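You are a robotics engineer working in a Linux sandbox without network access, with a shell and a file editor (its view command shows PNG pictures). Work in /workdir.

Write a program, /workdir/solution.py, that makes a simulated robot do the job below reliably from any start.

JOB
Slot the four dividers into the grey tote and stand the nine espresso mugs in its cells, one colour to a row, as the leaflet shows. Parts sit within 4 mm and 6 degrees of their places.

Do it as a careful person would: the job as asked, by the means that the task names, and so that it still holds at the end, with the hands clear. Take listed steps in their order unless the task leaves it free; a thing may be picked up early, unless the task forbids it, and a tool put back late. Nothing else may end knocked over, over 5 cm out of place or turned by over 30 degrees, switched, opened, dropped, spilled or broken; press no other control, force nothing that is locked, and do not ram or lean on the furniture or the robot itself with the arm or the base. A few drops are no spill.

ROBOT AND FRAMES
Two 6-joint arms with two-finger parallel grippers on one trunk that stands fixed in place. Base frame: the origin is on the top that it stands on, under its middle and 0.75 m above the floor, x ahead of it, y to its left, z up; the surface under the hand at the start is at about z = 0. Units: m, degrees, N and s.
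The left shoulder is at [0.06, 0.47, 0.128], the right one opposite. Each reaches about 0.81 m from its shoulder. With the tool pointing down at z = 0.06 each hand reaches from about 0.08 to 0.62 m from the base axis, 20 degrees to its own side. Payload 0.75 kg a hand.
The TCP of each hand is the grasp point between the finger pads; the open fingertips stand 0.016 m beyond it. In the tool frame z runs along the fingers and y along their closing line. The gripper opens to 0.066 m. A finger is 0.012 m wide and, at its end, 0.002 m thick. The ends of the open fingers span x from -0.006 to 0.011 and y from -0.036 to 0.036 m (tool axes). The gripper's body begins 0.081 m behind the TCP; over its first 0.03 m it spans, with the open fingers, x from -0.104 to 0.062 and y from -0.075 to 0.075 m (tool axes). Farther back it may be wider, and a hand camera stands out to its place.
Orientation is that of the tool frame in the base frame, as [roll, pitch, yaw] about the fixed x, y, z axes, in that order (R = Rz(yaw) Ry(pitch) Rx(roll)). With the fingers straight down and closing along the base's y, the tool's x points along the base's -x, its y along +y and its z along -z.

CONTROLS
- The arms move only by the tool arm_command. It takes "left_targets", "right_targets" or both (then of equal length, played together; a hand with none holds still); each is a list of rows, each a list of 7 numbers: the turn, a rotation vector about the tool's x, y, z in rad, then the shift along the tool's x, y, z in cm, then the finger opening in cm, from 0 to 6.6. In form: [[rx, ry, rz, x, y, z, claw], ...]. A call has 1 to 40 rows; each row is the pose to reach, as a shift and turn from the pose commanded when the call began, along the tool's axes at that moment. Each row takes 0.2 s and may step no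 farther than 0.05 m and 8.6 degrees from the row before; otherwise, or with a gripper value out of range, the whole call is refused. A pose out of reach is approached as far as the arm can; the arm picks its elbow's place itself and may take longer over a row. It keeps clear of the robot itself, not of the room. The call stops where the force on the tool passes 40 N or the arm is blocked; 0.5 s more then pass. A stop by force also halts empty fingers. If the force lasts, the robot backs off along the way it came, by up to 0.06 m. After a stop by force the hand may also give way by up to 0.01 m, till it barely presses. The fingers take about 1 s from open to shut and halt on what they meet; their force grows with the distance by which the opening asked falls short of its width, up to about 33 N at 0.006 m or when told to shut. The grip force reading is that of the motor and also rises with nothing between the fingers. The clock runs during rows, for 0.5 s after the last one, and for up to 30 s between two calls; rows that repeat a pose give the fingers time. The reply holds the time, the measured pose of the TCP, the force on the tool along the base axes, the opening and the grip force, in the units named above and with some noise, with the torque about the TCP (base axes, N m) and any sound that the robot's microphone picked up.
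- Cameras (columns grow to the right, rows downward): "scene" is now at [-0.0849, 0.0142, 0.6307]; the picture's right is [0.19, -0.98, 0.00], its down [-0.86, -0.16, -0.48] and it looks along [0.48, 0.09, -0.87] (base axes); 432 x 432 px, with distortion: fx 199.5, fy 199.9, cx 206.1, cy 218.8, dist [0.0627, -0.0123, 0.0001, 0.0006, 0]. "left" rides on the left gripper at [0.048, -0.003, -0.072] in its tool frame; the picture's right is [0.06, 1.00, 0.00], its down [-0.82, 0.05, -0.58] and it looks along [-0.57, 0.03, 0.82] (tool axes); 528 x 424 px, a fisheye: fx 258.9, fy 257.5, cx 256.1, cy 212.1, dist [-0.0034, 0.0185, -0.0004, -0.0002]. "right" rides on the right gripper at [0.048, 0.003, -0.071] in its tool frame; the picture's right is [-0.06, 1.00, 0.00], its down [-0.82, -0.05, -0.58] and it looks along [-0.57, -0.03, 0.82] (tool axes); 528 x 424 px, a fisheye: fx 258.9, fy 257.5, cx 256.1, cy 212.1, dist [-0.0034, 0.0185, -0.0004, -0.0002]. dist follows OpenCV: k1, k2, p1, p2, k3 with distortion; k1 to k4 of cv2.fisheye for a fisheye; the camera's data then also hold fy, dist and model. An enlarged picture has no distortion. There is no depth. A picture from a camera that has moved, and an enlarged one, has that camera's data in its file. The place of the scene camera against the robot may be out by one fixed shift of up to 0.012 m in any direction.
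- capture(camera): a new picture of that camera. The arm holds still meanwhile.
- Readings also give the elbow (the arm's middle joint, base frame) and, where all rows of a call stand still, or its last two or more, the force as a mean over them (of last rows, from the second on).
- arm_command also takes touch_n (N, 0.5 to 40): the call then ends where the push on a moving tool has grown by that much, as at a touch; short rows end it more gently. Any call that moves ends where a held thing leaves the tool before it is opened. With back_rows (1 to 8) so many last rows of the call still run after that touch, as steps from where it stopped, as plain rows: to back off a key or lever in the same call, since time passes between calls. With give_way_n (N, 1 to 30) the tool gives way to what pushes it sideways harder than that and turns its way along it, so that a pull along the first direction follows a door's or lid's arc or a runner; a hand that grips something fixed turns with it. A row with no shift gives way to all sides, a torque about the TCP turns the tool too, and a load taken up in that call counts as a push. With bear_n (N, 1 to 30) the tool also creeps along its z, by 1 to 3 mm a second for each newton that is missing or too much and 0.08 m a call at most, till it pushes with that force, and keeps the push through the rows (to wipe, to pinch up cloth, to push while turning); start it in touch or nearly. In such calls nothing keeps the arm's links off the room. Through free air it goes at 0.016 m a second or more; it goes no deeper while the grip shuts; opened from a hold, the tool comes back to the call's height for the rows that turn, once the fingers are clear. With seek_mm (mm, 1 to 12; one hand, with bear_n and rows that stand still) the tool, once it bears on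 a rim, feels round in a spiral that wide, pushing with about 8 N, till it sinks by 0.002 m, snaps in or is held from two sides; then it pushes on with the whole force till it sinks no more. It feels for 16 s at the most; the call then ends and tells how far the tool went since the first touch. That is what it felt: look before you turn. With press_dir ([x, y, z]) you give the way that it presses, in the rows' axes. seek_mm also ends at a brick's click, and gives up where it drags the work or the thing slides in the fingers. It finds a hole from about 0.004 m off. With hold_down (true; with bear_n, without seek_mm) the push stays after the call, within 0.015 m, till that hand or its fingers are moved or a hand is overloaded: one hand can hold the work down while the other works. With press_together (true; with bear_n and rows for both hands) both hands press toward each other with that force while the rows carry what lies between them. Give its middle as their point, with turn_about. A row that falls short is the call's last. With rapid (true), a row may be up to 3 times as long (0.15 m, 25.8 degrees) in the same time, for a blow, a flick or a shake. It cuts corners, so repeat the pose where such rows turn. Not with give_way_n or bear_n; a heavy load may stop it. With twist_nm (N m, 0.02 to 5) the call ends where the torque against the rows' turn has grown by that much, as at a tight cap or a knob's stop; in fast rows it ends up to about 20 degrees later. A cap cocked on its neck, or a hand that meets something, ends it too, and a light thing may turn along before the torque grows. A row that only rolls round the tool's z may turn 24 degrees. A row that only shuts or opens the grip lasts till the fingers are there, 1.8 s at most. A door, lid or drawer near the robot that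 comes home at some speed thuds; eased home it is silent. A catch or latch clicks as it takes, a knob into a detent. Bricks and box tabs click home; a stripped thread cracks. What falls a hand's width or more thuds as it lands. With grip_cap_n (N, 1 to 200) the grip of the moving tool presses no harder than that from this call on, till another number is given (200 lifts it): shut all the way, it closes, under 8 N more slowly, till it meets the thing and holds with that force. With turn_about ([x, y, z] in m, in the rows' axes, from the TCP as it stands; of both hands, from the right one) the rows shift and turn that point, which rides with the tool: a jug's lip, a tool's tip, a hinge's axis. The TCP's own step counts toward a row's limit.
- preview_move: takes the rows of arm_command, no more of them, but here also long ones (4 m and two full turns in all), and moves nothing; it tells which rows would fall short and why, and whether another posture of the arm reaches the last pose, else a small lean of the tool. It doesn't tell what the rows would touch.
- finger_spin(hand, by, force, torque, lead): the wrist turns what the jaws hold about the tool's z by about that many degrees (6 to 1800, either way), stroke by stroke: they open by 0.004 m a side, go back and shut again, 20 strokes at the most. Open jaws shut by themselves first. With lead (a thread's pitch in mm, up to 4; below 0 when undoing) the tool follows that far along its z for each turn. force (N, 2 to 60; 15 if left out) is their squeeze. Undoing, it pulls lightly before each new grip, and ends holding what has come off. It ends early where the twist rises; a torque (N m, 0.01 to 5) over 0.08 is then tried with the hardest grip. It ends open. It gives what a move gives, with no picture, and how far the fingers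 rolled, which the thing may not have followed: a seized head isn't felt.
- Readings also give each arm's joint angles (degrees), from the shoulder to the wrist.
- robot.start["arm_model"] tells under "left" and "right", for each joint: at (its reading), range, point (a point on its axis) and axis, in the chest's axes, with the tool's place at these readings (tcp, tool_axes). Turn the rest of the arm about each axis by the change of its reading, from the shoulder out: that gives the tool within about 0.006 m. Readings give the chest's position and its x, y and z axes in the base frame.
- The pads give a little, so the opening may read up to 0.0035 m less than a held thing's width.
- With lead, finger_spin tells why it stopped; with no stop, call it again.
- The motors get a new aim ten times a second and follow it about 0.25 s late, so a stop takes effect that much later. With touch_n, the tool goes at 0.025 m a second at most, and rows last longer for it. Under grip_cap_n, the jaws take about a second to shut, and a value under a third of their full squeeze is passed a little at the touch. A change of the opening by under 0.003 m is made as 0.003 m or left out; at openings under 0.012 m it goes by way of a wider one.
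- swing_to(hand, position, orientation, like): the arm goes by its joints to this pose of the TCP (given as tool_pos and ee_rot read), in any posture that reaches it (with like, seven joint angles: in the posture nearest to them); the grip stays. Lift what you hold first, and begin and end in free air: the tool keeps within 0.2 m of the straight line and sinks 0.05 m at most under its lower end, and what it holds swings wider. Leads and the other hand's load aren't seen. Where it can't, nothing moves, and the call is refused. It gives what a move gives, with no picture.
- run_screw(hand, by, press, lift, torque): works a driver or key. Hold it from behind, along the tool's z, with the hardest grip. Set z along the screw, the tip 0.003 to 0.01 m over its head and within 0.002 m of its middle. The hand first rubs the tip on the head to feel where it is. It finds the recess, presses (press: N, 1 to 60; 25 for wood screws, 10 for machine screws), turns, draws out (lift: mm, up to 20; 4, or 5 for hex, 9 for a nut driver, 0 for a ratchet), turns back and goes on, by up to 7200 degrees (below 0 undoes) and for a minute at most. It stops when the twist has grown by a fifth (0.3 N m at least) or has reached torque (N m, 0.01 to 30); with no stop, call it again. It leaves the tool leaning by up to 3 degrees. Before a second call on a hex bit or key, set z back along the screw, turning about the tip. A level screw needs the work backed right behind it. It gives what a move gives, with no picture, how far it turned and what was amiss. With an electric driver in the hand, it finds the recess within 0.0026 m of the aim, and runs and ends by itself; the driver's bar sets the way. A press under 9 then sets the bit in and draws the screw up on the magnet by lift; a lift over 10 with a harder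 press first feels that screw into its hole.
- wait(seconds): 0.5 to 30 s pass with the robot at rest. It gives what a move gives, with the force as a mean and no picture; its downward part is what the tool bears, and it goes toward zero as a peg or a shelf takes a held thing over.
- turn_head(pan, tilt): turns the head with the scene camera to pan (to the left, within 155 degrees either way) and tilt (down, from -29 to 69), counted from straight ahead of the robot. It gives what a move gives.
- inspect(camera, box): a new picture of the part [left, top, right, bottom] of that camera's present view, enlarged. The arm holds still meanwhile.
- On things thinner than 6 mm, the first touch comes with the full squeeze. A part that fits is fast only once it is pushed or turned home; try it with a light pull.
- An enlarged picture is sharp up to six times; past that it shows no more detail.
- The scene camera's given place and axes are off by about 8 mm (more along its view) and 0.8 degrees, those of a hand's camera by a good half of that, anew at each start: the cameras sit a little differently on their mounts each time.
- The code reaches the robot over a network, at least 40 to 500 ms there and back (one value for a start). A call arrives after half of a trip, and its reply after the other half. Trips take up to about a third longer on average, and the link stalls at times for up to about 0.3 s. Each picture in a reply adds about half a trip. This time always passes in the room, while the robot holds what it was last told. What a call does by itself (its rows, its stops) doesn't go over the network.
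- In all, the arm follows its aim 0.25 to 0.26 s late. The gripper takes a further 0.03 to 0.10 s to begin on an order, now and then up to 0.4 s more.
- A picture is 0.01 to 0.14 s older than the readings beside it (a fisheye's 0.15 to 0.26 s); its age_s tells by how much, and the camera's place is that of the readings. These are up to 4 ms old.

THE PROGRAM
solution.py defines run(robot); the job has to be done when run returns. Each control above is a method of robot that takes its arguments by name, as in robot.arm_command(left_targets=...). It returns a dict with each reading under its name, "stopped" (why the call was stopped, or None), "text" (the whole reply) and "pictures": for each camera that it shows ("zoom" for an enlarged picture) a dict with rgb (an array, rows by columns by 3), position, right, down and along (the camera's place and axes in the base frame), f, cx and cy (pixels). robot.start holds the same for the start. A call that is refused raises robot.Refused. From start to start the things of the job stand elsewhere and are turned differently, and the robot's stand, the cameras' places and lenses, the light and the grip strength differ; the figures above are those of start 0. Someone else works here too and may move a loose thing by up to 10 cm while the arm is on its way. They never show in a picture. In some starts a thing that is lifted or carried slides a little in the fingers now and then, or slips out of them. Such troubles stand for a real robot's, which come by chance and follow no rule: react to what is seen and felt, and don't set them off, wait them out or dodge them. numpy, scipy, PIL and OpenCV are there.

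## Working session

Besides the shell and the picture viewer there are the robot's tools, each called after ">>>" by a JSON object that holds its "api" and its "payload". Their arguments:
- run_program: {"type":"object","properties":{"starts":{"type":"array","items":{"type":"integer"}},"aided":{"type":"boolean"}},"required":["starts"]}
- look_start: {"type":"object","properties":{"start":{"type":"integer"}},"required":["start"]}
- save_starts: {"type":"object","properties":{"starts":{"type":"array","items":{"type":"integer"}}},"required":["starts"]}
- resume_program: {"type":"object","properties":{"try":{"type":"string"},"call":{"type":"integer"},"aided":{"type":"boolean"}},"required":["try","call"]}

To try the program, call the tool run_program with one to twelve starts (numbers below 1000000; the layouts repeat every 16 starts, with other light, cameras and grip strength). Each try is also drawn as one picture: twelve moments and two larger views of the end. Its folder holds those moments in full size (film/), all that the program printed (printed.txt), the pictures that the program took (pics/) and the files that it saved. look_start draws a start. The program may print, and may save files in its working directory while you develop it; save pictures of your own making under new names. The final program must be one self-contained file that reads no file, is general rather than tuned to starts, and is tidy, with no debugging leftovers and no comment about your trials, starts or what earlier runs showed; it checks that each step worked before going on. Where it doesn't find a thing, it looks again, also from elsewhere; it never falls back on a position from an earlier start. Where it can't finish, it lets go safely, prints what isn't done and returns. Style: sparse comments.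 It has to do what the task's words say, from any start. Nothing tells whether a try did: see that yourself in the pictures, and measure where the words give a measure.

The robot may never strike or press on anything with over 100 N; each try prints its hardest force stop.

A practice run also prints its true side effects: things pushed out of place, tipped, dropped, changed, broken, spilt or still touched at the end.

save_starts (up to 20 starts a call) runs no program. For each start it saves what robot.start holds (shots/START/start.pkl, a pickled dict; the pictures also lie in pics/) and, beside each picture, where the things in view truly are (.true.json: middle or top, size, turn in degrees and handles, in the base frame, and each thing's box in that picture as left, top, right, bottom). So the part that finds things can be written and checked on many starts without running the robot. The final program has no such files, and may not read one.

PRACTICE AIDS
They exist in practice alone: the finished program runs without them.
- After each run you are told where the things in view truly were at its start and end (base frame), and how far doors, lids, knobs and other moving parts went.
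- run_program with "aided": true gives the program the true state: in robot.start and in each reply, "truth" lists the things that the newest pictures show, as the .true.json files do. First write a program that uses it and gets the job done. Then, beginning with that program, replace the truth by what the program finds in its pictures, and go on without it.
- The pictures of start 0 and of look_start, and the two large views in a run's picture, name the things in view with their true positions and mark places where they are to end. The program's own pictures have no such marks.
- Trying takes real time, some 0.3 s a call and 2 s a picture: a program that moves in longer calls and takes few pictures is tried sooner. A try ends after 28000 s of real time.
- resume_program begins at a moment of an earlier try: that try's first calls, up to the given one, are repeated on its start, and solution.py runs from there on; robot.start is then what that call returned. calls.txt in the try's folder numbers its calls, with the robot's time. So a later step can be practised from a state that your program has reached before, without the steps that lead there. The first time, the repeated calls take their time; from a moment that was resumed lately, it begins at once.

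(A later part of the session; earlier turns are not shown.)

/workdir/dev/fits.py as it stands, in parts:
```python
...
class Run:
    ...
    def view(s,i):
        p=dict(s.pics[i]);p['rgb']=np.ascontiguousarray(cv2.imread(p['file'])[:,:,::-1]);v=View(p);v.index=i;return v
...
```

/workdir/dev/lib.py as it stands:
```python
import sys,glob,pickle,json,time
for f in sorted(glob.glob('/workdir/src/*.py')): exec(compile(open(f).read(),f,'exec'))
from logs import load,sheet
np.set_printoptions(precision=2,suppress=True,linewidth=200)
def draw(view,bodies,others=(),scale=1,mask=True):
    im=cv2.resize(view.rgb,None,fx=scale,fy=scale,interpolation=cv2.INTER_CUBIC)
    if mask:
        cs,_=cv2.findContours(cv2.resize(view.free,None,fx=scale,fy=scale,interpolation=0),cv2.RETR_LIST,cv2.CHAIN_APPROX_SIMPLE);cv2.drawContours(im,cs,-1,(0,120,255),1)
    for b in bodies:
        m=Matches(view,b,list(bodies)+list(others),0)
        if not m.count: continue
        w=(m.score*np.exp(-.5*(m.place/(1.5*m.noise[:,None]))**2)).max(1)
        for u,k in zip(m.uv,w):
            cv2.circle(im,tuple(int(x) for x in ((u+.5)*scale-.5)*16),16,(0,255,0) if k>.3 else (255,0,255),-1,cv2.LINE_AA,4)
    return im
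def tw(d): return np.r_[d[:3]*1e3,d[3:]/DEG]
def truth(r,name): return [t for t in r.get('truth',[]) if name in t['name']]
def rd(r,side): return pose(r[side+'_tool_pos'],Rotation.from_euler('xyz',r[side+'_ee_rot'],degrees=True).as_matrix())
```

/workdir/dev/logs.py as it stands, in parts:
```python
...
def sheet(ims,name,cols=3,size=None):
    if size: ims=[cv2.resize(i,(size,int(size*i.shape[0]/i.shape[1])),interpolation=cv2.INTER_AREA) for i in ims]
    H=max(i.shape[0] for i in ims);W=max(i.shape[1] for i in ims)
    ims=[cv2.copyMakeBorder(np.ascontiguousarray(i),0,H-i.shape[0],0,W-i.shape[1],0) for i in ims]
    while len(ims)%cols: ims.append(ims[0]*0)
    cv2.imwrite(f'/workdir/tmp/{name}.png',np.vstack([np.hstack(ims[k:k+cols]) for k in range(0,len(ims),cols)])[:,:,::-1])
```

>>> {"api": "run_program", "payload": {"starts": [58,57,64,65,66,67,68,69,70,71,72,73], "aided": true}}

```text
start 58: the program ran to its end; ended at 1645 s after 957 calls; force stops 0; side effects: none; picture: runs/019_start58/film.png
truly, at the start (base frame, m): grey tote middle [0.342, -0.096, 0.028], turned -82.0 degrees; long divider middle [0.32, -0.291, 0.028], turned 0.0 degrees; short divider middle [0.32, -0.255, 0.028], turned 0.0 degrees; long divider middle [0.32, -0.363, 0.028], turned 0.0 degrees; short divider middle [0.32, -0.327, 0.028], turned 0.0 degrees; blue espresso mug middle [0.35, 0.23, 0.03], turned -42.0 degrees; blue espresso mug middle [0.253, 0.11, 0.03], turned -38.0 degrees; blue espresso mug middle [0.486, 0.346, 0.03], turned 149.0 degrees; yellow espresso mug middle [0.211, 0.332, 0.03], turned 24.0 degrees; yellow espresso mug middle [0.547, 0.231, 0.03], turned 151.0 degrees; yellow espresso mug middle [0.106, -0.012, 0.03],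 turned -69.0 degrees; red espresso mug middle [0.409, 0.114, 0.03], turned -52.0 degrees; red espresso mug middle [0.327, 0.397, 0.03], turned -38.0 degrees; red espresso mug middle [0.13, 0.149, 0.03], turned -44.0 degrees; tote leaflet middle [0.584, -0.07, 0.133], turned -90.0 degrees; red ink valve middle [0.427, -0.495, 0.046], turned to 0.0 degrees (shut 0.0, open 90.0)
truly, at the end (base frame, m): grey tote middle [0.34, -0.097, 0.028], turned -83.0 degrees; long divider middle [0.377, -0.092, 0.029], turned -82.0 degrees; short divider middle [0.334, -0.058, 0.029], turned 7.0 degrees; long divider middle [0.304, -0.102, 0.029], turned -82.0 degrees; short divider middle [0.346, -0.137, 0.029], turned 8.0 degrees; blue espresso mug middle [0.426, -0.17, 0.036], turned -43.0 degrees; blue espresso mug middle [0.414, -0.09, 0.036], turned -43.0 degrees; blue espresso mug middle [0.404, -0.01, 0.036], turned -43.0 degrees; yellow espresso mug middle [0.353, -0.179, 0.036], turned -44.0 degrees; yellow espresso mug middle [0.331, -0.021, 0.036], turned -44.0 degrees; yellow espresso mug middle [0.342, -0.1, 0.036], turned -43.0 degrees; red espresso mug middle [0.269, -0.109, 0.036], turned -43.0 degrees; red espresso mug middle [0.258, -0.03, 0.036], turned -43.0 degrees; red espresso mug middle [0.279, -0.189, 0.036], turned -43.0 degrees; address label middle [0.228, 0.625, 0.075], turned -90.0 degrees; label feeder middle [0.271, 0.625, 0.038], turned -90.0 degrees
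truly, parts that move: red ink valve turns from 0 (shut) to 90 (open) degrees: 0 at the start, 0 to 0 on the way, 0 at the end
[378] fetch: the blue part is not where it was
[425] follow: left arm: stopped in row 7 (left hand): the held thing left the tool; 
[474] follow: left arm: stopped in row 6 (left hand): the held thing left the tool; 
done | calls 957 pics 444 t 1645 real 1713

start 57: the program ran to its end; ended at 1017 s after 780 calls; force stops 0; side effects: none; picture: runs/019_start57/film.png
truly, at the start (base frame, m): grey tote middle [0.339, -0.075, 0.028], turned -93.0 degrees; long divider middle [0.32, -0.291, 0.028], turned 0.0 degrees; short divider middle [0.32, -0.255, 0.028], turned 0.0 degrees; long divider middle [0.32, -0.363, 0.028], turned 0.0 degrees; short divider middle [0.32, -0.327, 0.028], turned 0.0 degrees; blue espresso mug middle [0.276, 0.264, 0.03], turned 24.0 degrees; blue espresso mug middle [0.11, -0.059, 0.03], turned -106.0 degrees; blue espresso mug middle [0.548, 0.309, 0.03], turned -42.0 degrees; yellow espresso mug middle [0.076, 0.312, 0.03], turned -104.0 degrees; yellow espresso mug middle [0.418, 0.248, 0.03], turned -87.0 degrees; yellow espresso mug middle [0.279, 0.141, 0.03], turned -34.0 degrees; red espresso mug middle [0.41, 0.141, 0.03], turned -11.0 degrees; red espresso mug middle [0.371, 0.41, 0.03], turned -133.0 degrees; red espresso mug middle [0.104, 0.124, 0.03], turned -168.0 degrees; tote leaflet middle [0.577, -0.125, 0.133], turned -91.0 degrees; red ink valve middle [0.427, -0.495, 0.046], turned to 0.0 degrees (shut 0.0, open 90.0)
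truly, at the end (base frame, m): grey tote middle [0.339, -0.075, 0.028], turned -93.0 degrees; long divider middle [0.376, -0.077, 0.029], turned -93.0 degrees; short divider middle [0.341, -0.035, 0.029], turned -3.0 degrees; long divider middle [0.302, -0.073, 0.029], turned -93.0 degrees; short divider middle [0.337, -0.115, 0.029], turned -3.0 degrees; blue espresso mug middle [0.414, -0.081, 0.036], turned -53.0 degrees; blue espresso mug middle [0.41, -0.161, 0.036], turned -54.0 degrees; blue espresso mug middle [0.418, -0.001, 0.036], turned -54.0 degrees; yellow espresso mug middle [0.345, 0.002, 0.036], turned -54.0 degrees; yellow espresso mug middle [0.34, -0.076, 0.036], turned -53.0 degrees; yellow espresso mug middle [0.336, -0.158, 0.036], turned -54.0 degrees; red espresso mug middle [0.263, -0.154, 0.036], turned -53.0 degrees; red espresso mug middle [0.271, 0.006, 0.036], turned -54.0 degrees; red espresso mug middle [0.267, -0.073, 0.036], turned -53.0 degrees; address label middle [0.228, 0.625, 0.075], turned -90.0 degrees; label feeder middle [0.271, 0.625, 0.038], turned -90.0 degrees
truly, parts that move: red ink valve turns from 0 (shut) to 90 (open) degrees: 0 at the start, 0 to 0 on the way, 0 at the end
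done | calls 780 pics 333 t 1017 real 1357

start 64: the program ran to its end; ended at 1133 s after 751 calls; force stops 0; side effects: none; picture: runs/019_start64/film.png
truly, at the start (base frame, m): grey tote middle [0.346, -0.048, 0.028], turned -85.0 degrees; long divider middle [0.37, -0.241, 0.028], turned 0.0 degrees; short divider middle [0.37, -0.205, 0.028], turned 0.0 degrees; long divider middle [0.37, -0.313, 0.028], turned 0.0 degrees; short divider middle [0.37, -0.277, 0.028], turned 0.0 degrees; blue espresso mug middle [0.372, 0.253, 0.03], turned -52.0 degrees; blue espresso mug middle [0.076, 0.335, 0.03], turned -158.0 degrees; blue espresso mug middle [0.613, 0.379, 0.03], turned 33.0 degrees; yellow espresso mug middle [0.239, 0.289, 0.03], turned -169.0 degrees; yellow espresso mug middle [0.465, 0.3, 0.03], turned -53.0 degrees; yellow espresso mug middle [0.374, 0.165, 0.03], turned -37.0 degrees; red espresso mug middle [0.465, 0.164, 0.03], turned -42.0 degrees; red espresso mug middle [0.368, 0.361, 0.03], turned -33.0 degrees; red espresso mug middle [0.158, 0.111, 0.03], turned -6.0 degrees; red ink valve middle [0.477, -0.445, 0.046], turned to 0.0 degrees (shut 0.0, open 90.0); pink hose plug middle [0.406, -0.503, 0.006], turned 179.0 degrees
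truly, at the end (base frame, m): grey tote middle [0.349, -0.045, 0.028], turned -85.0 degrees; long divider middle [0.386, -0.041, 0.029], turned -85.0 degrees; short divider middle [0.346, -0.005, 0.029], turned 5.0 degrees; long divider middle [0.312, -0.047, 0.029], turned -85.0 degrees; short divider middle [0.353, -0.084, 0.029], turned 5.0 degrees; blue espresso mug middle [0.432, -0.12, 0.036], turned -46.0 degrees; blue espresso mug middle [0.419, 0.039, 0.036], turned -46.0 degrees; blue espresso mug middle [0.425, -0.04, 0.036], turned -46.0 degrees; yellow espresso mug middle [0.345, 0.032, 0.036], turned -46.0 degrees; yellow espresso mug middle [0.359, -0.127, 0.036], turned -46.0 degrees; yellow espresso mug middle [0.353, -0.047, 0.036], turned -46.0 degrees; red espresso mug middle [0.278, -0.053, 0.036], turned -46.0 degrees; red espresso mug middle [0.27, 0.025, 0.036], turned -46.0 degrees; red espresso mug middle [0.285, -0.133, 0.036], turned -46.0 degrees; address label middle [0.278, 0.675, 0.075], turned -90.0 degrees; label feeder middle [0.321, 0.675, 0.038], turned -90.0 degrees
truly, parts that move: red ink valve turns from 0 (shut) to 90 (open) degrees: 0 at the start, 0 to 0 on the way, 0 at the end
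done | calls 751 pics 334 t 1132 real 1380

start 65: the program ran to its end; ended at 982 s after 770 calls; force stops 0; side effects: none; picture: runs/019_start65/film.png
truly, at the start (base frame, m): grey tote middle [0.381, -0.031, 0.028], turned -91.0 degrees; long divider middle [0.37, -0.241, 0.028], turned 0.0 degrees; short divider middle [0.37, -0.205, 0.028], turned 0.0 degrees; long divider middle [0.37, -0.313, 0.028], turned 0.0 degrees; short divider middle [0.37, -0.277, 0.028], turned 0.0 degrees; blue espresso mug middle [0.365, 0.254, 0.03], turned -82.0 degrees; blue espresso mug middle [0.17, -0.063, 0.03], turned -74.0 degrees; blue espresso mug middle [0.467, 0.307, 0.03], turned -103.0 degrees; yellow espresso mug middle [0.457, 0.462, 0.03], turned -179.0 degrees; yellow espresso mug middle [0.11, 0.167, 0.03], turned -115.0 degrees; yellow espresso mug middle [0.374, 0.165, 0.03], turned -37.0 degrees; red espresso mug middle [0.465, 0.164, 0.03], turned -42.0 degrees; red espresso mug middle [0.053, 0.279, 0.03], turned 160.0 degrees; red espresso mug middle [0.234, 0.365, 0.03], turned 73.0 degrees; tote leaflet middle [0.629, -0.01, 0.133], turned -89.0 degrees; red ink valve middle [0.477, -0.445, 0.046], turned to 0.0 degrees (shut 0.0, open 90.0)
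truly, at the end (base frame, m): grey tote middle [0.38, -0.033, 0.028], turned -91.0 degrees; long divider middle [0.416, -0.034, 0.029], turned -91.0 degrees; short divider middle [0.38, 0.007, 0.029], turned -1.0 degrees; long divider middle [0.342, -0.033, 0.029], turned -91.0 degrees; short divider middle [0.379, -0.074, 0.029], turned -1.0 degrees; blue espresso mug middle [0.456, -0.037, 0.036], turned -52.0 degrees; blue espresso mug middle [0.455, -0.118, 0.036], turned -51.0 degrees; blue espresso mug middle [0.456, 0.041, 0.036], turned -51.0 degrees; yellow espresso mug middle [0.382, 0.043, 0.036], turned -52.0 degrees; yellow espresso mug middle [0.381, -0.036, 0.036], turned -52.0 degrees; yellow espresso mug middle [0.38, -0.117, 0.036], turned -51.0 degrees; red espresso mug middle [0.306, -0.116, 0.036], turned -51.0 degrees; red espresso mug middle [0.308, 0.045, 0.036], turned -52.0 degrees; red espresso mug middle [0.307, -0.036, 0.036], turned -51.0 degrees; address label middle [0.278, 0.675, 0.075], turned -90.0 degrees; label feeder middle [0.321, 0.675, 0.038], turned -90.0 degrees
truly, parts that move: red ink valve turns from 0 (shut) to 90 (open) degrees: 0 at the start, 0 to 0 on the way, 0 at the end
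[436] fetch: the yellow part is not where it was
[481] follow: left arm: stopped in row 6 (left hand): the held thing left the tool; 
done | calls 770 pics 368 t 982 real 1340

start 66: the program ran to its end; ended at 913 s after 710 calls; force stops 0; side effects: none; picture: runs/019_start66/film.png
truly, at the start (base frame, m): grey tote middle [0.384, -0.084, 0.028], turned -94.0 degrees; long divider middle [0.37, -0.291, 0.028], turned 0.0 degrees; short divider middle [0.37, -0.255, 0.028], turned 0.0 degrees; long divider middle [0.37, -0.363, 0.028], turned 0.0 degrees; short divider middle [0.37, -0.327, 0.028], turned 0.0 degrees; blue espresso mug middle [0.162, -0.033, 0.03], turned 163.0 degrees; blue espresso mug middle [0.138, 0.074, 0.03], turned -130.0 degrees; blue espresso mug middle [0.576, 0.337, 0.03], turned -69.0 degrees; yellow espresso mug middle [0.402, 0.399, 0.03], turned -106.0 degrees; yellow espresso mug middle [0.535, 0.203, 0.03], turned -11.0 degrees; yellow espresso mug middle [0.357, 0.123, 0.03], turned -64.0 degrees; red espresso mug middle [0.458, 0.106, 0.03], turned -178.0 degrees; red espresso mug middle [0.389, 0.238, 0.03], turned -121.0 degrees; red espresso mug middle [0.255, 0.26, 0.03], turned 83.0 degrees; tote leaflet middle [0.634, -0.07, 0.133], turned -90.0 degrees; red ink valve middle [0.477, -0.495, 0.046], turned to 0.0 degrees (shut 0.0, open 90.0)
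truly, at the end (base frame, m): grey tote middle [0.384, -0.084, 0.028], turned -94.0 degrees; long divider middle [0.42, -0.087, 0.029], turned -94.0 degrees; short divider middle [0.386, -0.044, 0.029], turned -4.0 degrees; long divider middle [0.346, -0.082, 0.029], turned -94.0 degrees; short divider middle [0.381, -0.124, 0.029], turned -4.0 degrees; blue espresso mug middle [0.453, -0.173, 0.036], turned -55.0 degrees; blue espresso mug middle [0.459, -0.093, 0.036], turned -55.0 degrees; blue espresso mug middle [0.465, -0.011, 0.036], turned -54.0 degrees; yellow espresso mug middle [0.39, -0.008, 0.036], turned -54.0 degrees; yellow espresso mug middle [0.384, -0.086, 0.036], turned -54.0 degrees; yellow espresso mug middle [0.379, -0.167, 0.036], turned -55.0 degrees; red espresso mug middle [0.316, -0.002, 0.036], turned -55.0 degrees; red espresso mug middle [0.306, -0.162, 0.036], turned -55.0 degrees; red espresso mug middle [0.31, -0.082, 0.036], turned -54.0 degrees; address label middle [0.278, 0.625, 0.075], turned -90.0 degrees; label feeder middle [0.321, 0.625, 0.038], turned -90.0 degrees
truly, parts that move: red ink valve turns from 0 (shut) to 90 (open) degrees: 0 at the start, 0 to 0 on the way, 0 at the end
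done | calls 710 pics 309 t 913 real 1148

start 67: the program ran to its end; ended at 1035 s after 686 calls; force stops 0; side effects: none; picture: runs/019_start67/film.png
truly, at the start (base frame, m): grey tote middle [0.373, -0.033, 0.028], turned -95.0 degrees; long divider middle [0.37, -0.241, 0.028], turned 0.0 degrees; short divider middle [0.37, -0.205, 0.028], turned 0.0 degrees; long divider middle [0.37, -0.313, 0.028], turned 0.0 degrees; short divider middle [0.37, -0.277, 0.028], turned 0.0 degrees; blue espresso mug middle [0.402, 0.302, 0.03], turned -36.0 degrees; blue espresso mug middle [0.246, 0.16, 0.03], turned -42.0 degrees; blue espresso mug middle [0.376, 0.483, 0.03], turned 179.0 degrees; yellow espresso mug middle [0.468, 0.411, 0.03], turned -172.0 degrees; yellow espresso mug middle [0.581, 0.272, 0.03], turned 81.0 degrees; yellow espresso mug middle [0.373, 0.159, 0.03], turned -31.0 degrees; red espresso mug middle [0.466, 0.187, 0.03], turned -39.0 degrees; red espresso mug middle [0.286, 0.396, 0.03], turned 24.0 degrees; red espresso mug middle [0.249, 0.29, 0.03], turned -64.0 degrees; tote leaflet middle [0.634, -0.02, 0.133], turned -90.0 degrees; red ink valve middle [0.477, -0.445, 0.046], turned to 0.0 degrees (shut 0.0, open 90.0)
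truly, at the end (base frame, m): grey tote middle [0.374, -0.034, 0.028], turned -95.0 degrees; long divider middle [0.411, -0.037, 0.029], turned -95.0 degrees; short divider middle [0.378, 0.006, 0.029], turned -5.0 degrees; long divider middle [0.337, -0.031, 0.029], turned -95.0 degrees; short divider middle [0.37, -0.074, 0.029], turned -5.0 degrees; blue espresso mug middle [0.456, 0.037, 0.036], turned -55.0 degrees; blue espresso mug middle [0.444, -0.124, 0.036], turned -56.0 degrees; blue espresso mug middle [0.449, -0.043, 0.036], turned -55.0 degrees; yellow espresso mug middle [0.376, -0.037, 0.036], turned -55.0 degrees; yellow espresso mug middle [0.383, 0.043, 0.036], turned -55.0 degrees; yellow espresso mug middle [0.369, -0.117, 0.036], turned -55.0 degrees; red espresso mug middle [0.296, -0.11, 0.036], turned -55.0 degrees; red espresso mug middle [0.302, -0.031, 0.036], turned -55.0 degrees; red espresso mug middle [0.309, 0.049, 0.036], turned -56.0 degrees; address label middle [0.278, 0.675, 0.075], turned -90.0 degrees; label feeder middle [0.321, 0.675, 0.038], turned -90.0 degrees
truly, parts that move: red ink valve turns from 0 (shut) to 90 (open) degrees: 0 at the start, 0 to 0 on the way, 0 at the end
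done | calls 686 pics 300 t 1035 real 1251

start 68: the program ran to its end; ended at 1076 s after 745 calls; force stops 0; side effects: none; picture: runs/019_start68/film.png
truly, at the start (base frame, m): grey tote middle [0.352, -0.074, 0.028], turned -88.0 degrees; long divider middle [0.32, -0.291, 0.028], turned 0.0 degrees; short divider middle [0.32, -0.255, 0.028], turned 0.0 degrees; long divider middle [0.32, -0.363, 0.028], turned 0.0 degrees; short divider middle [0.32, -0.327, 0.028], turned 0.0 degrees; blue espresso mug middle [0.353, 0.313, 0.03], turned 31.0 degrees; blue espresso mug middle [0.137, -0.087, 0.03], turned -96.0 degrees; blue espresso mug middle [0.537, 0.324, 0.03], turned 42.0 degrees; yellow espresso mug middle [0.055, 0.119, 0.03], turned -122.0 degrees; yellow espresso mug middle [0.454, 0.207, 0.03], turned -44.0 degrees; yellow espresso mug middle [0.318, 0.117, 0.03], turned -30.0 degrees; red espresso mug middle [0.421, 0.114, 0.03], turned -38.0 degrees; red espresso mug middle [0.114, 0.254, 0.03], turned -109.0 degrees; red espresso mug middle [0.235, 0.29, 0.03], turned 166.0 degrees; tote leaflet middle [0.584, -0.07, 0.133], turned -90.0 degrees; red ink valve middle [0.427, -0.495, 0.046], turned to 0.0 degrees (shut 0.0, open 90.0)
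truly, at the end (base frame, m): grey tote middle [0.352, -0.075, 0.028], turned -88.0 degrees; long divider middle [0.389, -0.074, 0.029], turned -89.0 degrees; short divider middle [0.351, -0.035, 0.029], turned 2.0 degrees; long divider middle [0.315, -0.076, 0.029], turned -89.0 degrees; short divider middle [0.354, -0.115, 0.029], turned 1.0 degrees; blue espresso mug middle [0.428, -0.075, 0.036], turned -49.0 degrees; blue espresso mug middle [0.43, -0.156, 0.036], turned -49.0 degrees; blue espresso mug middle [0.427, 0.003, 0.036], turned -49.0 degrees; yellow espresso mug middle [0.355, -0.078, 0.036], turned -49.0 degrees; yellow espresso mug middle [0.351, 0.001, 0.036], turned -49.0 degrees; yellow espresso mug middle [0.356, -0.158, 0.036], turned -49.0 degrees; red espresso mug middle [0.28, -0.08, 0.036], turned -49.0 degrees; red espresso mug middle [0.278, -0.001, 0.036], turned -49.0 degrees; red espresso mug middle [0.282, -0.159, 0.036], turned -49.0 degrees; address label middle [0.228, 0.625, 0.075], turned -90.0 degrees; label feeder middle [0.271, 0.625, 0.038], turned -90.0 degrees
truly, parts that move: red ink valve turns from 0 (shut) to 90 (open) degrees: 0 at the start, 0 to 0 on the way, 0 at the end
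[452] fetch: the yellow part is not where it was
done | calls 745 pics 331 t 1076 real 1380

start 69: the program ran to its end; ended at 1199 s after 837 calls; force stops 0; side effects: none; picture: runs/019_start69/film.png
truly, at the start (base frame, m): grey tote middle [0.379, -0.038, 0.028], turned 11.0 degrees; long divider middle [0.37, -0.241, 0.028], turned 0.0 degrees; short divider middle [0.37, -0.205, 0.028], turned 0.0 degrees; long divider middle [0.37, -0.313, 0.028], turned 0.0 degrees; short divider middle [0.37, -0.277, 0.028], turned 0.0 degrees; blue espresso mug middle [0.13, 0.269, 0.03], turned 138.0 degrees; blue espresso mug middle [0.1, 0.084, 0.03], turned 137.0 degrees; blue espresso mug middle [0.551, 0.436, 0.03], turned -43.0 degrees; yellow espresso mug middle [0.253, 0.453, 0.03], turned 106.0 degrees; yellow espresso mug middle [0.549, 0.286, 0.03], turned 13.0 degrees; yellow espresso mug middle [0.322, 0.174, 0.03], turned -44.0 degrees; red espresso mug middle [0.436, 0.209, 0.03], turned -29.0 degrees; red espresso mug middle [0.432, 0.337, 0.03], turned 16.0 degrees; red espresso mug middle [0.28, 0.337, 0.03], turned 95.0 degrees; tote leaflet middle [0.634, -0.02, 0.133], turned -90.0 degrees; red ink valve middle [0.477, -0.445, 0.046], turned to 0.0 degrees (shut 0.0, open 90.0)
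truly, at the end (base frame, m): grey tote middle [0.377, -0.038, 0.028], turned 11.0 degrees; long divider middle [0.371, -0.002, 0.029], turned 11.0 degrees; short divider middle [0.339, -0.046, 0.029], turned 101.0 degrees; long divider middle [0.384, -0.074, 0.029], turned 11.0 degrees; short divider middle [0.417, -0.031, 0.029], turned 101.0 degrees; blue espresso mug middle [0.365, 0.038, 0.036], turned 50.0 degrees; blue espresso mug middle [0.443, 0.052, 0.036], turned 50.0 degrees; blue espresso mug middle [0.287, 0.023, 0.036], turned 50.0 degrees; yellow espresso mug middle [0.379, -0.035, 0.036], turned 50.0 degrees; yellow espresso mug middle [0.458, -0.02, 0.036], turned 50.0 degrees; yellow espresso mug middle [0.3, -0.05, 0.036], turned 50.0 degrees; red espresso mug middle [0.315, -0.123, 0.036], turned 50.0 degrees; red espresso mug middle [0.393, -0.107, 0.036], turned 51.0 degrees; red espresso mug middle [0.472, -0.093, 0.036], turned 50.0 degrees; address label middle [0.278, 0.675, 0.075], turned -90.0 degrees; label feeder middle [0.321, 0.675, 0.038], turned -90.0 degrees
truly, parts that move: red ink valve turns from 0 (shut) to 90 (open) degrees: 0 at the start, 0 to 0 on the way, 0 at the end
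[685] fetch: the red part is not where it was
done | calls 837 pics 363 t 1198 real 1470

start 70: the program ran to its end; ended at 673 s after 490 calls; force stops 0; side effects: none; picture: runs/019_start70/film.png
truly, at the start (base frame, m): grey tote middle [0.326, 0.028, 0.028], turned -88.0 degrees; long divider middle [0.32, -0.191, 0.028], turned 0.0 degrees; short divider middle [0.32, -0.155, 0.028], turned 0.0 degrees; long divider middle [0.32, -0.263, 0.028], turned 0.0 degrees; short divider middle [0.32, -0.227, 0.028], turned 0.0 degrees; blue espresso mug middle [0.322, 0.303, 0.03], turned -52.0 degrees; blue espresso mug middle [0.1, 0.277, 0.03], turned 112.0 degrees; blue espresso mug middle [0.514, 0.316, 0.03], turned 78.0 degrees; yellow espresso mug middle [0.187, 0.388, 0.03], turned -150.0 degrees; yellow espresso mug middle [0.215, 0.499, 0.03], turned 40.0 degrees; yellow espresso mug middle [0.324, 0.215, 0.03], turned -37.0 degrees; red espresso mug middle [0.415, 0.214, 0.03], turned -42.0 degrees; red espresso mug middle [0.423, 0.339, 0.03], turned 3.0 degrees; red espresso mug middle [0.075, 0.101, 0.03], turned 144.0 degrees; red ink valve middle [0.427, -0.395, 0.046], turned to 0.0 degrees (shut 0.0, open 90.0); pink hose plug middle [0.356, -0.453, 0.006], turned 179.0 degrees
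truly, at the end (base frame, m): grey tote middle [0.326, 0.028, 0.028], turned -87.0 degrees; long divider middle [0.363, 0.029, 0.029], turned -88.0 degrees; short divider middle [0.324, 0.067, 0.029], turned 3.0 degrees; long divider middle [0.289, 0.026, 0.029], turned -87.0 degrees; short divider middle [0.32, -0.227, 0.028], turned 0.0 degrees; blue espresso mug middle [0.322, 0.303, 0.03], turned -52.0 degrees; blue espresso mug middle [0.1, 0.277, 0.03], turned 112.0 degrees; blue espresso mug middle [0.514, 0.316, 0.03], turned 78.0 degrees; yellow espresso mug middle [0.187, 0.388, 0.03], turned -150.0 degrees; yellow espresso mug middle [0.215, 0.499, 0.03], turned 40.0 degrees; yellow espresso mug middle [0.324, 0.215, 0.03], turned -37.0 degrees; red espresso mug middle [0.415, 0.214, 0.03], turned -42.0 degrees; red espresso mug middle [0.423, 0.339, 0.03], turned 3.0 degrees; red espresso mug middle [0.075, 0.101, 0.03], turned 144.0 degrees; address label middle [0.228, 0.725, 0.075], turned -90.0 degrees; blue hose plug middle [0.276, -0.453, 0.006], turned 179.0 degrees
truly, parts that move: red ink valve turns from 0 (shut) to 90 (open) degrees: 0 at the start, 0 to 0 on the way, 0 at the end
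[328] next_carry: no short part is to be seen
[399] next_carry: no short part is to be seen
[470] next_carry: no short part is to be seen
not done: short, blue, blue, blue, yellow, yellow, yellow, red, red, red | calls 490 pics 297 t 662 real 801

start 71: the program ran to its end; ended at 959 s after 699 calls; force stops 0; side effects: none; picture: runs/019_start71/film.png
truly, at the start (base frame, m): grey tote middle [0.383, -0.038, 0.028], turned -99.0 degrees; long divider middle [0.37, -0.241, 0.028], turned 0.0 degrees; short divider middle [0.37, -0.205, 0.028], turned 0.0 degrees; long divider middle [0.37, -0.313, 0.028], turned 0.0 degrees; short divider middle [0.37, -0.277, 0.028], turned 0.0 degrees; blue espresso mug middle [0.363, 0.174, 0.03], turned -58.0 degrees; blue espresso mug middle [0.195, 0.352, 0.03], turned 177.0 degrees; blue espresso mug middle [0.631, 0.321, 0.03], turned 113.0 degrees; yellow espresso mug middle [0.273, 0.439, 0.03], turned 84.0 degrees; yellow espresso mug middle [0.417, 0.294, 0.03], turned 88.0 degrees; yellow espresso mug middle [0.13, 0.074, 0.03], turned 85.0 degrees; red espresso mug middle [0.468, 0.178, 0.03], turned -8.0 degrees; red espresso mug middle [0.403, 0.469, 0.03], turned 44.0 degrees; red espresso mug middle [0.245, 0.24, 0.03], turned 179.0 degrees; tote leaflet middle [0.628, -0.012, 0.133], turned -90.0 degrees; address label middle [0.278, 0.675, 0.075], turned -90.0 degrees
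truly, at the end (base frame, m): grey tote middle [0.385, -0.036, 0.028], turned -99.0 degrees; long divider middle [0.422, -0.041, 0.029], turned -99.0 degrees; short divider middle [0.391, 0.004, 0.029], turned -9.0 degrees; long divider middle [0.349, -0.03, 0.029], turned -99.0 degrees; short divider middle [0.38, -0.076, 0.029], turned -9.0 degrees; blue espresso mug middle [0.449, -0.129, 0.036], turned -60.0 degrees; blue espresso mug middle [0.461, -0.05, 0.036], turned -59.0 degrees; blue espresso mug middle [0.473, 0.029, 0.036], turned -59.0 degrees; yellow espresso mug middle [0.401, 0.039, 0.036], turned -59.0 degrees; yellow espresso mug middle [0.387, -0.039, 0.036], turned -59.0 degrees; yellow espresso mug middle [0.376, -0.117, 0.036], turned -59.0 degrees; red espresso mug middle [0.303, -0.108, 0.036], turned -59.0 degrees; red espresso mug middle [0.327, 0.051, 0.036], turned -59.0 degrees; red espresso mug middle [0.314, -0.028, 0.036], turned -59.0 degrees; address label middle [0.278, 0.675, 0.075], turned -90.0 degrees; label feeder middle [0.321, 0.675, 0.038], turned -90.0 degrees
truly, parts that move: red ink valve turns from 0 (shut) to 90 (open) degrees: 0 at the start, 0 to 0 on the way, 0 at the end
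[417] tote_at_rest: lost sight of the tote
done | calls 699 pics 314 t 958 real 1167

start 72: the program ran to its end; ended at 1204 s after 943 calls; force stops 0; side effects: none; picture: runs/019_start72/film.png
truly, at the start (base frame, m): grey tote middle [0.391, -0.041, 0.028], turned -95.0 degrees; long divider middle [0.37, -0.241, 0.028], turned 0.0 degrees; short divider middle [0.37, -0.205, 0.028], turned 0.0 degrees; long divider middle [0.37, -0.313, 0.028], turned 0.0 degrees; short divider middle [0.37, -0.277, 0.028], turned 0.0 degrees; blue espresso mug middle [0.372, 0.253, 0.03], turned -52.0 degrees; blue espresso mug middle [0.149, -0.045, 0.03], turned -140.0 degrees; blue espresso mug middle [0.612, 0.29, 0.03], turned -51.0 degrees; yellow espresso mug middle [0.208, 0.357, 0.03], turned 25.0 degrees; yellow espresso mug middle [0.499, 0.28, 0.03], turned -46.0 degrees; yellow espresso mug middle [0.107, 0.078, 0.03], turned 72.0 degrees; red espresso mug middle [0.433, 0.153, 0.03], turned -36.0 degrees; red espresso mug middle [0.367, 0.433, 0.03], turned 35.0 degrees; red espresso mug middle [0.206, 0.215, 0.03], turned -22.0 degrees; tote leaflet middle [0.628, -0.005, 0.133], turned -90.0 degrees; red ink valve middle [0.477, -0.445, 0.046], turned to 0.0 degrees (shut 0.0, open 90.0)
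truly, at the end (base frame, m): grey tote middle [0.389, -0.043, 0.028], turned -95.0 degrees; long divider middle [0.426, -0.046, 0.029], turned -94.0 degrees; short divider middle [0.392, -0.003, 0.029], turned -5.0 degrees; long divider middle [0.352, -0.04, 0.029], turned -94.0 degrees; short divider middle [0.386, -0.083, 0.029], turned -5.0 degrees; blue espresso mug middle [0.47, 0.029, 0.036], turned -55.0 degrees; blue espresso mug middle [0.459, -0.132, 0.036], turned -55.0 degrees; blue espresso mug middle [0.464, -0.051, 0.036], turned -55.0 degrees; yellow espresso mug middle [0.396, 0.035, 0.036], turned -55.0 degrees; yellow espresso mug middle [0.385, -0.126, 0.036], turned -55.0 degrees; yellow espresso mug middle [0.391, -0.046, 0.036], turned -55.0 degrees; red espresso mug middle [0.31, -0.119, 0.036], turned -55.0 degrees; red espresso mug middle [0.323, 0.04, 0.036], turned -56.0 degrees; red espresso mug middle [0.316, -0.04, 0.036], turned -55.0 degrees; address label middle [0.278, 0.675, 0.075], turned -90.0 degrees; label feeder middle [0.321, 0.675, 0.038], turned -90.0 degrees
truly, parts that move: red ink valve turns from 0 (shut) to 90 (open) degrees: 0 at the start, 0 to 0 on the way, 0 at the end
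[423] fetch: the yellow part is not where it was
[473] release: left arm: fell short
[548] fetch: the yellow part is not where it was
done | calls 943 pics 456 t 1204 real 1541

start 73: the program ran to its end; ended at 1020 s after 714 calls; force stops 0; side effects: none; picture: runs/019_start73/film.png
truly, at the start (base frame, m): grey tote middle [0.339, -0.075, 0.028], turned -93.0 degrees; long divider middle [0.32, -0.291, 0.028], turned 0.0 degrees; short divider middle [0.32, -0.255, 0.028], turned 0.0 degrees; long divider middle [0.32, -0.363, 0.028], turned 0.0 degrees; short divider middle [0.32, -0.327, 0.028], turned 0.0 degrees; blue espresso mug middle [0.277, 0.264, 0.03], turned 24.0 degrees; blue espresso mug middle [0.11, -0.059, 0.03], turned -106.0 degrees; blue espresso mug middle [0.548, 0.309, 0.03], turned -42.0 degrees; yellow espresso mug middle [0.076, 0.312, 0.03], turned -104.0 degrees; yellow espresso mug middle [0.418, 0.248, 0.03], turned -87.0 degrees; yellow espresso mug middle [0.279, 0.141, 0.03], turned -34.0 degrees; red espresso mug middle [0.41, 0.141, 0.03], turned -11.0 degrees; red espresso mug middle [0.371, 0.41, 0.03], turned -133.0 degrees; red espresso mug middle [0.104, 0.124, 0.03], turned -168.0 degrees; tote leaflet middle [0.577, -0.125, 0.133], turned -91.0 degrees
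truly, at the end (base frame, m): grey tote middle [0.34, -0.074, 0.028], turned -93.0 degrees; long divider middle [0.378, -0.075, 0.029], turned -93.0 degrees; short divider middle [0.343, -0.033, 0.029], turned -3.0 degrees; long divider middle [0.304, -0.071, 0.029], turned -93.0 degrees; short divider middle [0.339, -0.113, 0.029], turned -3.0 degrees; blue espresso mug middle [0.418, -0.08, 0.036], turned -53.0 degrees; blue espresso mug middle [0.413, -0.16, 0.036], turned -54.0 degrees; blue espresso mug middle [0.42, 0.001, 0.036], turned -53.0 degrees; yellow espresso mug middle [0.347, 0.004, 0.036], turned -54.0 degrees; yellow espresso mug middle [0.339, -0.156, 0.036], turned -54.0 degrees; yellow espresso mug middle [0.343, -0.076, 0.036], turned -54.0 degrees; red espresso mug middle [0.265, -0.153, 0.036], turned -53.0 degrees; red espresso mug middle [0.273, 0.008, 0.036], turned -53.0 degrees; red espresso mug middle [0.27, -0.072, 0.036], turned -53.0 degrees; address label middle [0.228, 0.625, 0.075], turned -90.0 degrees; label feeder middle [0.271, 0.625, 0.038], turned -90.0 degrees
truly, parts that move: red ink valve turns from 0 (shut) to 90 (open) degrees: 0 at the start, 0 to 0 on the way, 0 at the end
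done | calls 714 pics 309 t 1020 real 1220
```

```bash
cd /workdir && grep -v "approach\|miss" runs/019_start70/out.txt | cut -c1-200 | sed -n '1,40p'; echo ...; grep -n "TROUBLE\|search\|parts\|PLAN" runs/019_start70/out.txt | cut -c1-220; cd dev; python3 judge.py 019_start{58,57,64,65,66,67,68,69,71,72,73}; cd ..; for d in runs/019*; do echo -n "$d "; grep -E "VERIFY|check_all" $d/out.txt | awk '/check_all/{printf "|";next} {printf "%s", ($3=="True")?substr($2,1,1):toupper(substr($2,1,1))}'; echo; done
```

```text
    #6 find_tote v4:T82/146 | v4(19.5 0.8) Tote(1.2 0.7)
[8 t=12] survey True
    #46 fit v19:s77/176 | short(1.8 0.4)
    #47 fit v19:s62/176 | short(3.8 1.1)
    #48 fit v19:s63/176 | short(3.7 1.0)
    #49 fit v19:s69/176 | short(4.5 0.5)
    #50 fit v19:s22/176 | short(4.5 0.1)
    #51 fit v19:s77/176 | short(0.6 0.0)
    #52 fit v19:s61/176 | short(8.0 0.0)
    #53 fit v19:s65/176 | short(3.9 0.1)
    #54 fit v19:s69/176 | short(2.3 0.1)
  parts s(333,-220,-1) s(325,-255,-1) s(330,-184,-1) s(336,-148,-1) y(338,225,-40) r(430,224,-44) r(102,106,140) b(340,314,-52) b(535,310,84) r(438,342,172) b(126,277,116) y(218,398,-152) y(234,499,52
[23 t=12] calibrate left
    #55 find_mount v20:F89/94 | v20(5.3 0.2)
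    #57 calibrate v21:T84/120 | v21(28.6 5.0)
    #59 calibrate v23:T80/124 | v23(2.1 0.5)
[34 t=39] calibrate right
    #60 find_mount v25:F89/94 | v25(3.7 0.5)
    #62 calibrate v26:T81/123 | v26(24.8 4.4)
    #64 calibrate v28:T74/108 | v28(2.9 0.4)
[46 t=58] search long
[46 t=58] survey True
    #105 fit v45:s77/176 | short(1.8 0.4)
    #106 fit v45:s61/176 | short(4.1 1.1)
    #107 fit v45:s64/176 | short(5.0 1.1)
    #108 fit v45:s69/176 | short(4.5 0.5)
    #109 fit v45:s22/176 | short(4.9 0.3)
    #110 fit v45:s23/176 | short(5.6 0.2)
    #111 fit v45:s77/176 | short(0.6 0.0)
    #112 fit v45:s61/176 | short(8.1 0.0)
    #113 fit v45:s65/176 | short(8.8 0.0)
    #114 fit v45:s69/176 | short(2.3 0.1)
    #115 fit v45:s29/176 | short(4.5 0.3)
  parts s(333,-220,-1) s(325,-255,-1) s(325,-184,-1) s(336,-148,-1) y(338,225,-40) r(430,224,-44) r(102,106,140) b(340,314,-52) b(535,310,84) r(438,342,172) b(126,277,116) y(218,398,-152) y(234,499,52
    #116 fit v46:s32/176 | short(2.1 0.3)
    #117 fit v47:l24/182 | long(9.1 1.2)
    #118 fit v52:s58/176 | short(1.6 1.1)
    #119 fit v52:l39/169 | long(0.8 1.0)
    #120 fit v52:s36/171 | short(2.4 0.6)
    #121 fit v52:l33/140 | long(3.8 0.3)
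...
12:  parts s(333,-220,-1) s(325,-255,-1) s(330,-184,-1) s(336,-148,-1) y(338,225,-40) r(430,224,-44) r(102,106,140) b(340,314,-52) b(535,310,84) r(438,342,172) b(126,277,116) y(218,398,-152) y(234,499,52)
21:[46 t=58] search long
34:  parts s(333,-220,-1) s(325,-255,-1) s(325,-184,-1) s(336,-148,-1) y(338,225,-40) r(430,224,-44) r(102,106,140) b(340,314,-52) b(535,310,84) r(438,342,172) b(126,277,116) y(218,398,-152) y(234,499,52)
57:[91 t=131] PLAN long 0 [ 340.6 -190.7] -1 right turn 180 lean 12 shift 18 final 10.5s
76:[134 t=192] search long
83:  parts s(324,-255,-1) s(336,-148,-1) y(338,225,-40) r(430,224,-44) r(102,106,140) b(340,314,-52) b(535,310,84) r(438,342,172) b(126,277,116) y(218,398,-152) y(234,499,52)
92:[171 t=254] PLAN long 1 [ 305.5 -257.1] -1 right turn -0 lean -12 shift -1 final 7.3s
121:[229 t=332] PLAN short 0 [ 337.7 -150.4] -1 right turn 0 lean 24 shift -72 final 0.9s
144:[273 t=391] search short
156:  parts y(338,225,-40) r(430,224,-44) r(102,106,140) b(340,314,-52) b(535,310,84) r(438,342,172) b(126,277,116) y(218,398,-152) y(234,499,52)
170:TROUBLE [328] no short part is to be seen
184:  parts y(338,225,-40) r(430,224,-44) r(102,106,140) b(340,314,-52) b(535,310,84) r(438,342,172) b(126,277,116) y(218,398,-152) y(234,499,52)
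185:[349 t=486] search short
197:  parts y(338,225,-40) r(430,224,-44) r(102,106,140) b(340,314,-52) b(535,310,84) r(438,342,172) b(126,277,116) y(218,398,-152) y(234,499,52)
209:TROUBLE [399] no short part is to be seen
223:  parts y(338,225,-40) r(430,224,-44) r(102,106,140) b(340,314,-52) b(535,310,84) r(438,342,172) b(126,277,116) y(218,398,-152) y(234,499,52)
224:[420 t=573] search short
236:  parts y(338,225,-40) r(430,224,-44) r(102,106,140) b(340,314,-52) b(535,310,84) r(438,342,172) b(126,277,116) y(218,398,-152) y(234,499,52)
250:TROUBLE [470] no short part is to be seen
264:  parts y(338,225,-40) r(430,224,-44) r(102,106,140) b(340,314,-52) b(535,310,84) r(438,342,172) b(126,277,116) y(218,398,-152) y(234,499,52)
019_start58 13 parts in 13 places, worst 2.5 mm 1.0 deg
019_start57 13 parts in 13 places, worst 2.2 mm 0.5 deg
019_start64 13 parts in 13 places, worst 1.6 mm 0.5 deg
019_start65 13 parts in 13 places, worst 2.5 mm 0.5 deg
019_start66 13 parts in 13 places, worst 2.3 mm 0.5 deg
019_start67 13 parts in 13 places, worst 1.5 mm 0.5 deg
019_start68 13 parts in 13 places, worst 2.3 mm 1.0 deg
019_start69 13 parts in 13 places, worst 1.3 mm 0.5 deg
019_start71 13 parts in 13 places, worst 2.3 mm 0.5 deg
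019_start72 13 parts in 13 places, worst 2.4 mm 1.0 deg
019_start73 13 parts in 13 places, worst 2.1 mm 0.5 deg
runs/019_start57 llssbbbyyyrrr|bbbyyyrrr
runs/019_start58 llssbbbyyyrrr|bbbyyyrrr
runs/019_start64 llssbbbyyyrrr|bbbyyyrrr
runs/019_start65 llssbbbyyyrrr|bbbyyyrrr
runs/019_start66 llssbbbyyyrrr|bbbyyyrrr
runs/019_start67 llssbbbyyyrrr|bbbyyyrrr
runs/019_start68 llssbbbyyyrrr|bbbyyyrrr
runs/019_start69 llssbbbyyyrrr|bbbyyyrrr
runs/019_start70 lls
runs/019_start71 llssbbbyyyrrr|bbbyyyrrr
runs/019_start72 llssbbbyyyrrr|bbbyyyrrr
runs/019_start73 llssbbbyyyrrr|bbbyyyrrr
```

```bash
cd /workdir/dev && cat fits.py; sed -n '41,56p;76,91p;144,170p' ../runs/019_start70/out.txt | cut -c1-150
```

```text
from lib import *
class Run:
    def __init__(s,run):
        s.L=load(run,rgb=False);s.pics={};s.fits={};s.truth={}
        for n,kw,r in s.L:
            for p in r.get('pictures',{}).values(): s.pics[p['index']]=p;s.truth[p['index']]=r
            if n=='note' and kw['name']=='fit': s.fits[kw['n']]=kw
    def view(s,i):
        p=dict(s.pics[i]);p['rgb']=np.ascontiguousarray(cv2.imread(p['file'])[:,:,::-1]);v=View(p);v.index=i;return v
    def fit(s,n):
        f=s.fits[n];O=[]
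        for o in f['objs']:
            if o['free'] is not None:
                b=s.view(o['index']);b.free=cv2.imdecode(o['free'],0)
            else:
                c,d=o['shape'];sh=globals()[c]
                sh=sh(d['kind']) if c=='BoardShape' else sh(d['opening']) if c=='FingerShape' else sh(*d.get('drawn',('rings','handle')[:1+d.get('handle',1)])) if c=='MugShape' else sh()
                b=Body(o['T'],shape=sh)
            b.reset(o['guess'],o['root']);b.T=o['T'].copy();b.name=o['name'];O.append(b)
        return [(O[i],O[j]) for i,j in f['pairs']],[b for b in O if not isinstance(b,View)]
    def draw(s,n,scale=1.5,refit=False):
        pairs,others=s.fit(n)
        if refit: print(list(align(pairs,others,s.fits[n]['starts']).values()))
        ims=[]
        for v in dict.fromkeys(p[0] for p in pairs):
            im=draw(v,[b for w,b in pairs if w is v],others,scale);cv2.putText(im,f'#{n} v{v.index}',(5,20),0,.6,(255,255,0),2);ims.append(im)
        return ims
if __name__=='__main__':
    r=Run(sys.argv[1]);ims=[]
    for a in sys.argv[2:]:
        ims+=[r.view(int(a[1:])).rgb] if a[0]=='v' else r.draw(int(a),1.25)
    sheet(ims,'a',min(3,len(ims)))
    #122 fit v53:l30/144 | long(23.0 2.1)
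    #123 fit v53:s32/176 | short(15.5 1.3)
    #124 fit v53:l40/89 | long(2.3 0.9)
    #125 fit v53:l33/79 | long(2.4 3.1)
    #126 fit v54:l30/93 | long(0.6 0.3)
    #127 fit v54:s38/176 | short(2.6 0.7)
    #128 fit v54:s29/176 | short(1.1 0.6)
    #129 fit v55:l27/182 | long(1.5 0.5)
    #130 fit v55:l19/152 | long(3.6 0.6)
    #131 fit v55:s38/176 | short(11.5 0.1)
    #132 fit v56:l33/182 | long(11.3 0.8)
    #133 fit v56:s40/176 | short(8.9 0.7)
    #134 fit v57:l32/182 | long(5.6 0.2)
    #135 fit v57:s62/176 | short(11.4 0.6)
    #136 fit v57:l38/182 | long(2.2 0.3)
    #137 fit v57:s63/176 | short(2.0 0.0)
[134 t=192] search long
[138 t=206] survey True
    #149 tote_at_rest v73:T81/146 | Tote(0.8 0.1)
    #186 fit v87:s61/176 | short(3.9 1.1)
    #187 fit v87:s68/176 | short(4.5 0.5)
    #188 fit v87:s62/176 | short(9.3 0.1)
    #189 fit v87:s68/176 | short(2.2 0.0)
  parts s(324,-255,-1) s(336,-148,-1) y(338,225,-40) r(430,224,-44) r(102,106,140) b(340,314,-52) b(535,310,84) r(438,342,172) b(126,277,116) y(218,39
    #190 fit v88:s32/176 | short(2.0 0.3)
    #191 fit v89:s16/82 | short(26.2 0.2)
    #192 fit v94:s58/176 | short(1.6 0.5)
    #193 fit v94:l46/168 | long(13.8 0.7)
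    #194 fit v94:s32/170 | short(2.7 0.7)
    #195 fit v94:s41/176 | short(3.4 0.2)
    #196 fit v94:l42/166 | long(11.7 0.0)
    #197 fit v94:s50/120 | short(21.0 0.0)
[273 t=391] search short
[278 t=408] survey True
    #265 fit v153:s25/176 | short(5.9 1.3)
    #266 fit v154:s24/176 | short(2.5 1.1)
    #267 fit v157:s26/176 | short(2.4 0.6)
    #268 fit v157:s24/165 | short(2.1 0.4)
    #269 fit v157:s22/176 | short(11.7 0.4)
    #270 fit v157:s33/128 | short(1.1 2.0)
    #271 fit v157:s18/176 | short(7.5 0.8)
    #272 fit v157:s18/106 | short(2.7 0.5)
    #273 fit v158:s24/106 | short(5.4 1.0)
    #274 fit v158:s22/156 | short(4.2 0.7)
  parts y(338,225,-40) r(430,224,-44) r(102,106,140) b(340,314,-52) b(535,310,84) r(438,342,172) b(126,277,116) y(218,398,-152) y(234,499,52)
    #275 fit v159:s31/176 | short(11.3 0.4)
    #276 fit v160:l22/182 | long(7.1 0.2)
    #277 fit v165:s55/176 | short(1.4 1.0)
    #278 fit v165:l17/144 | long(9.6 0.7)
    #279 fit v166:s57/72 | short(0.3 0.9)
    #280 fit v167:l35/93 | long(0.5 0.4)
    #281 fit v167:s39/176 | short(5.6 0.5)
    #282 fit v167:s30/176 | short(2.7 0.8)
    #283 fit v168:l30/182 | long(12.3 0.3)
    #284 fit v168:l13/152 | long(7.5 1.7)
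    #285 fit v168:s39/176 | short(10.8 0.3)
    #286 fit v169:s51/176 | short(15.5 0.6)
    #287 fit v169:l12/182 | long(2.0 0.7)
TROUBLE [328] no short part is to be seen
```

```bash
cd /workdir/dev && python3 - <<'E'
from lib import *
from fits import Run
r=Run('019_start70')
ims=[r.view(i).rgb for i in (4,19,52)]
sheet(ims,'a',3,560)
E
```

```text
(no output)
```

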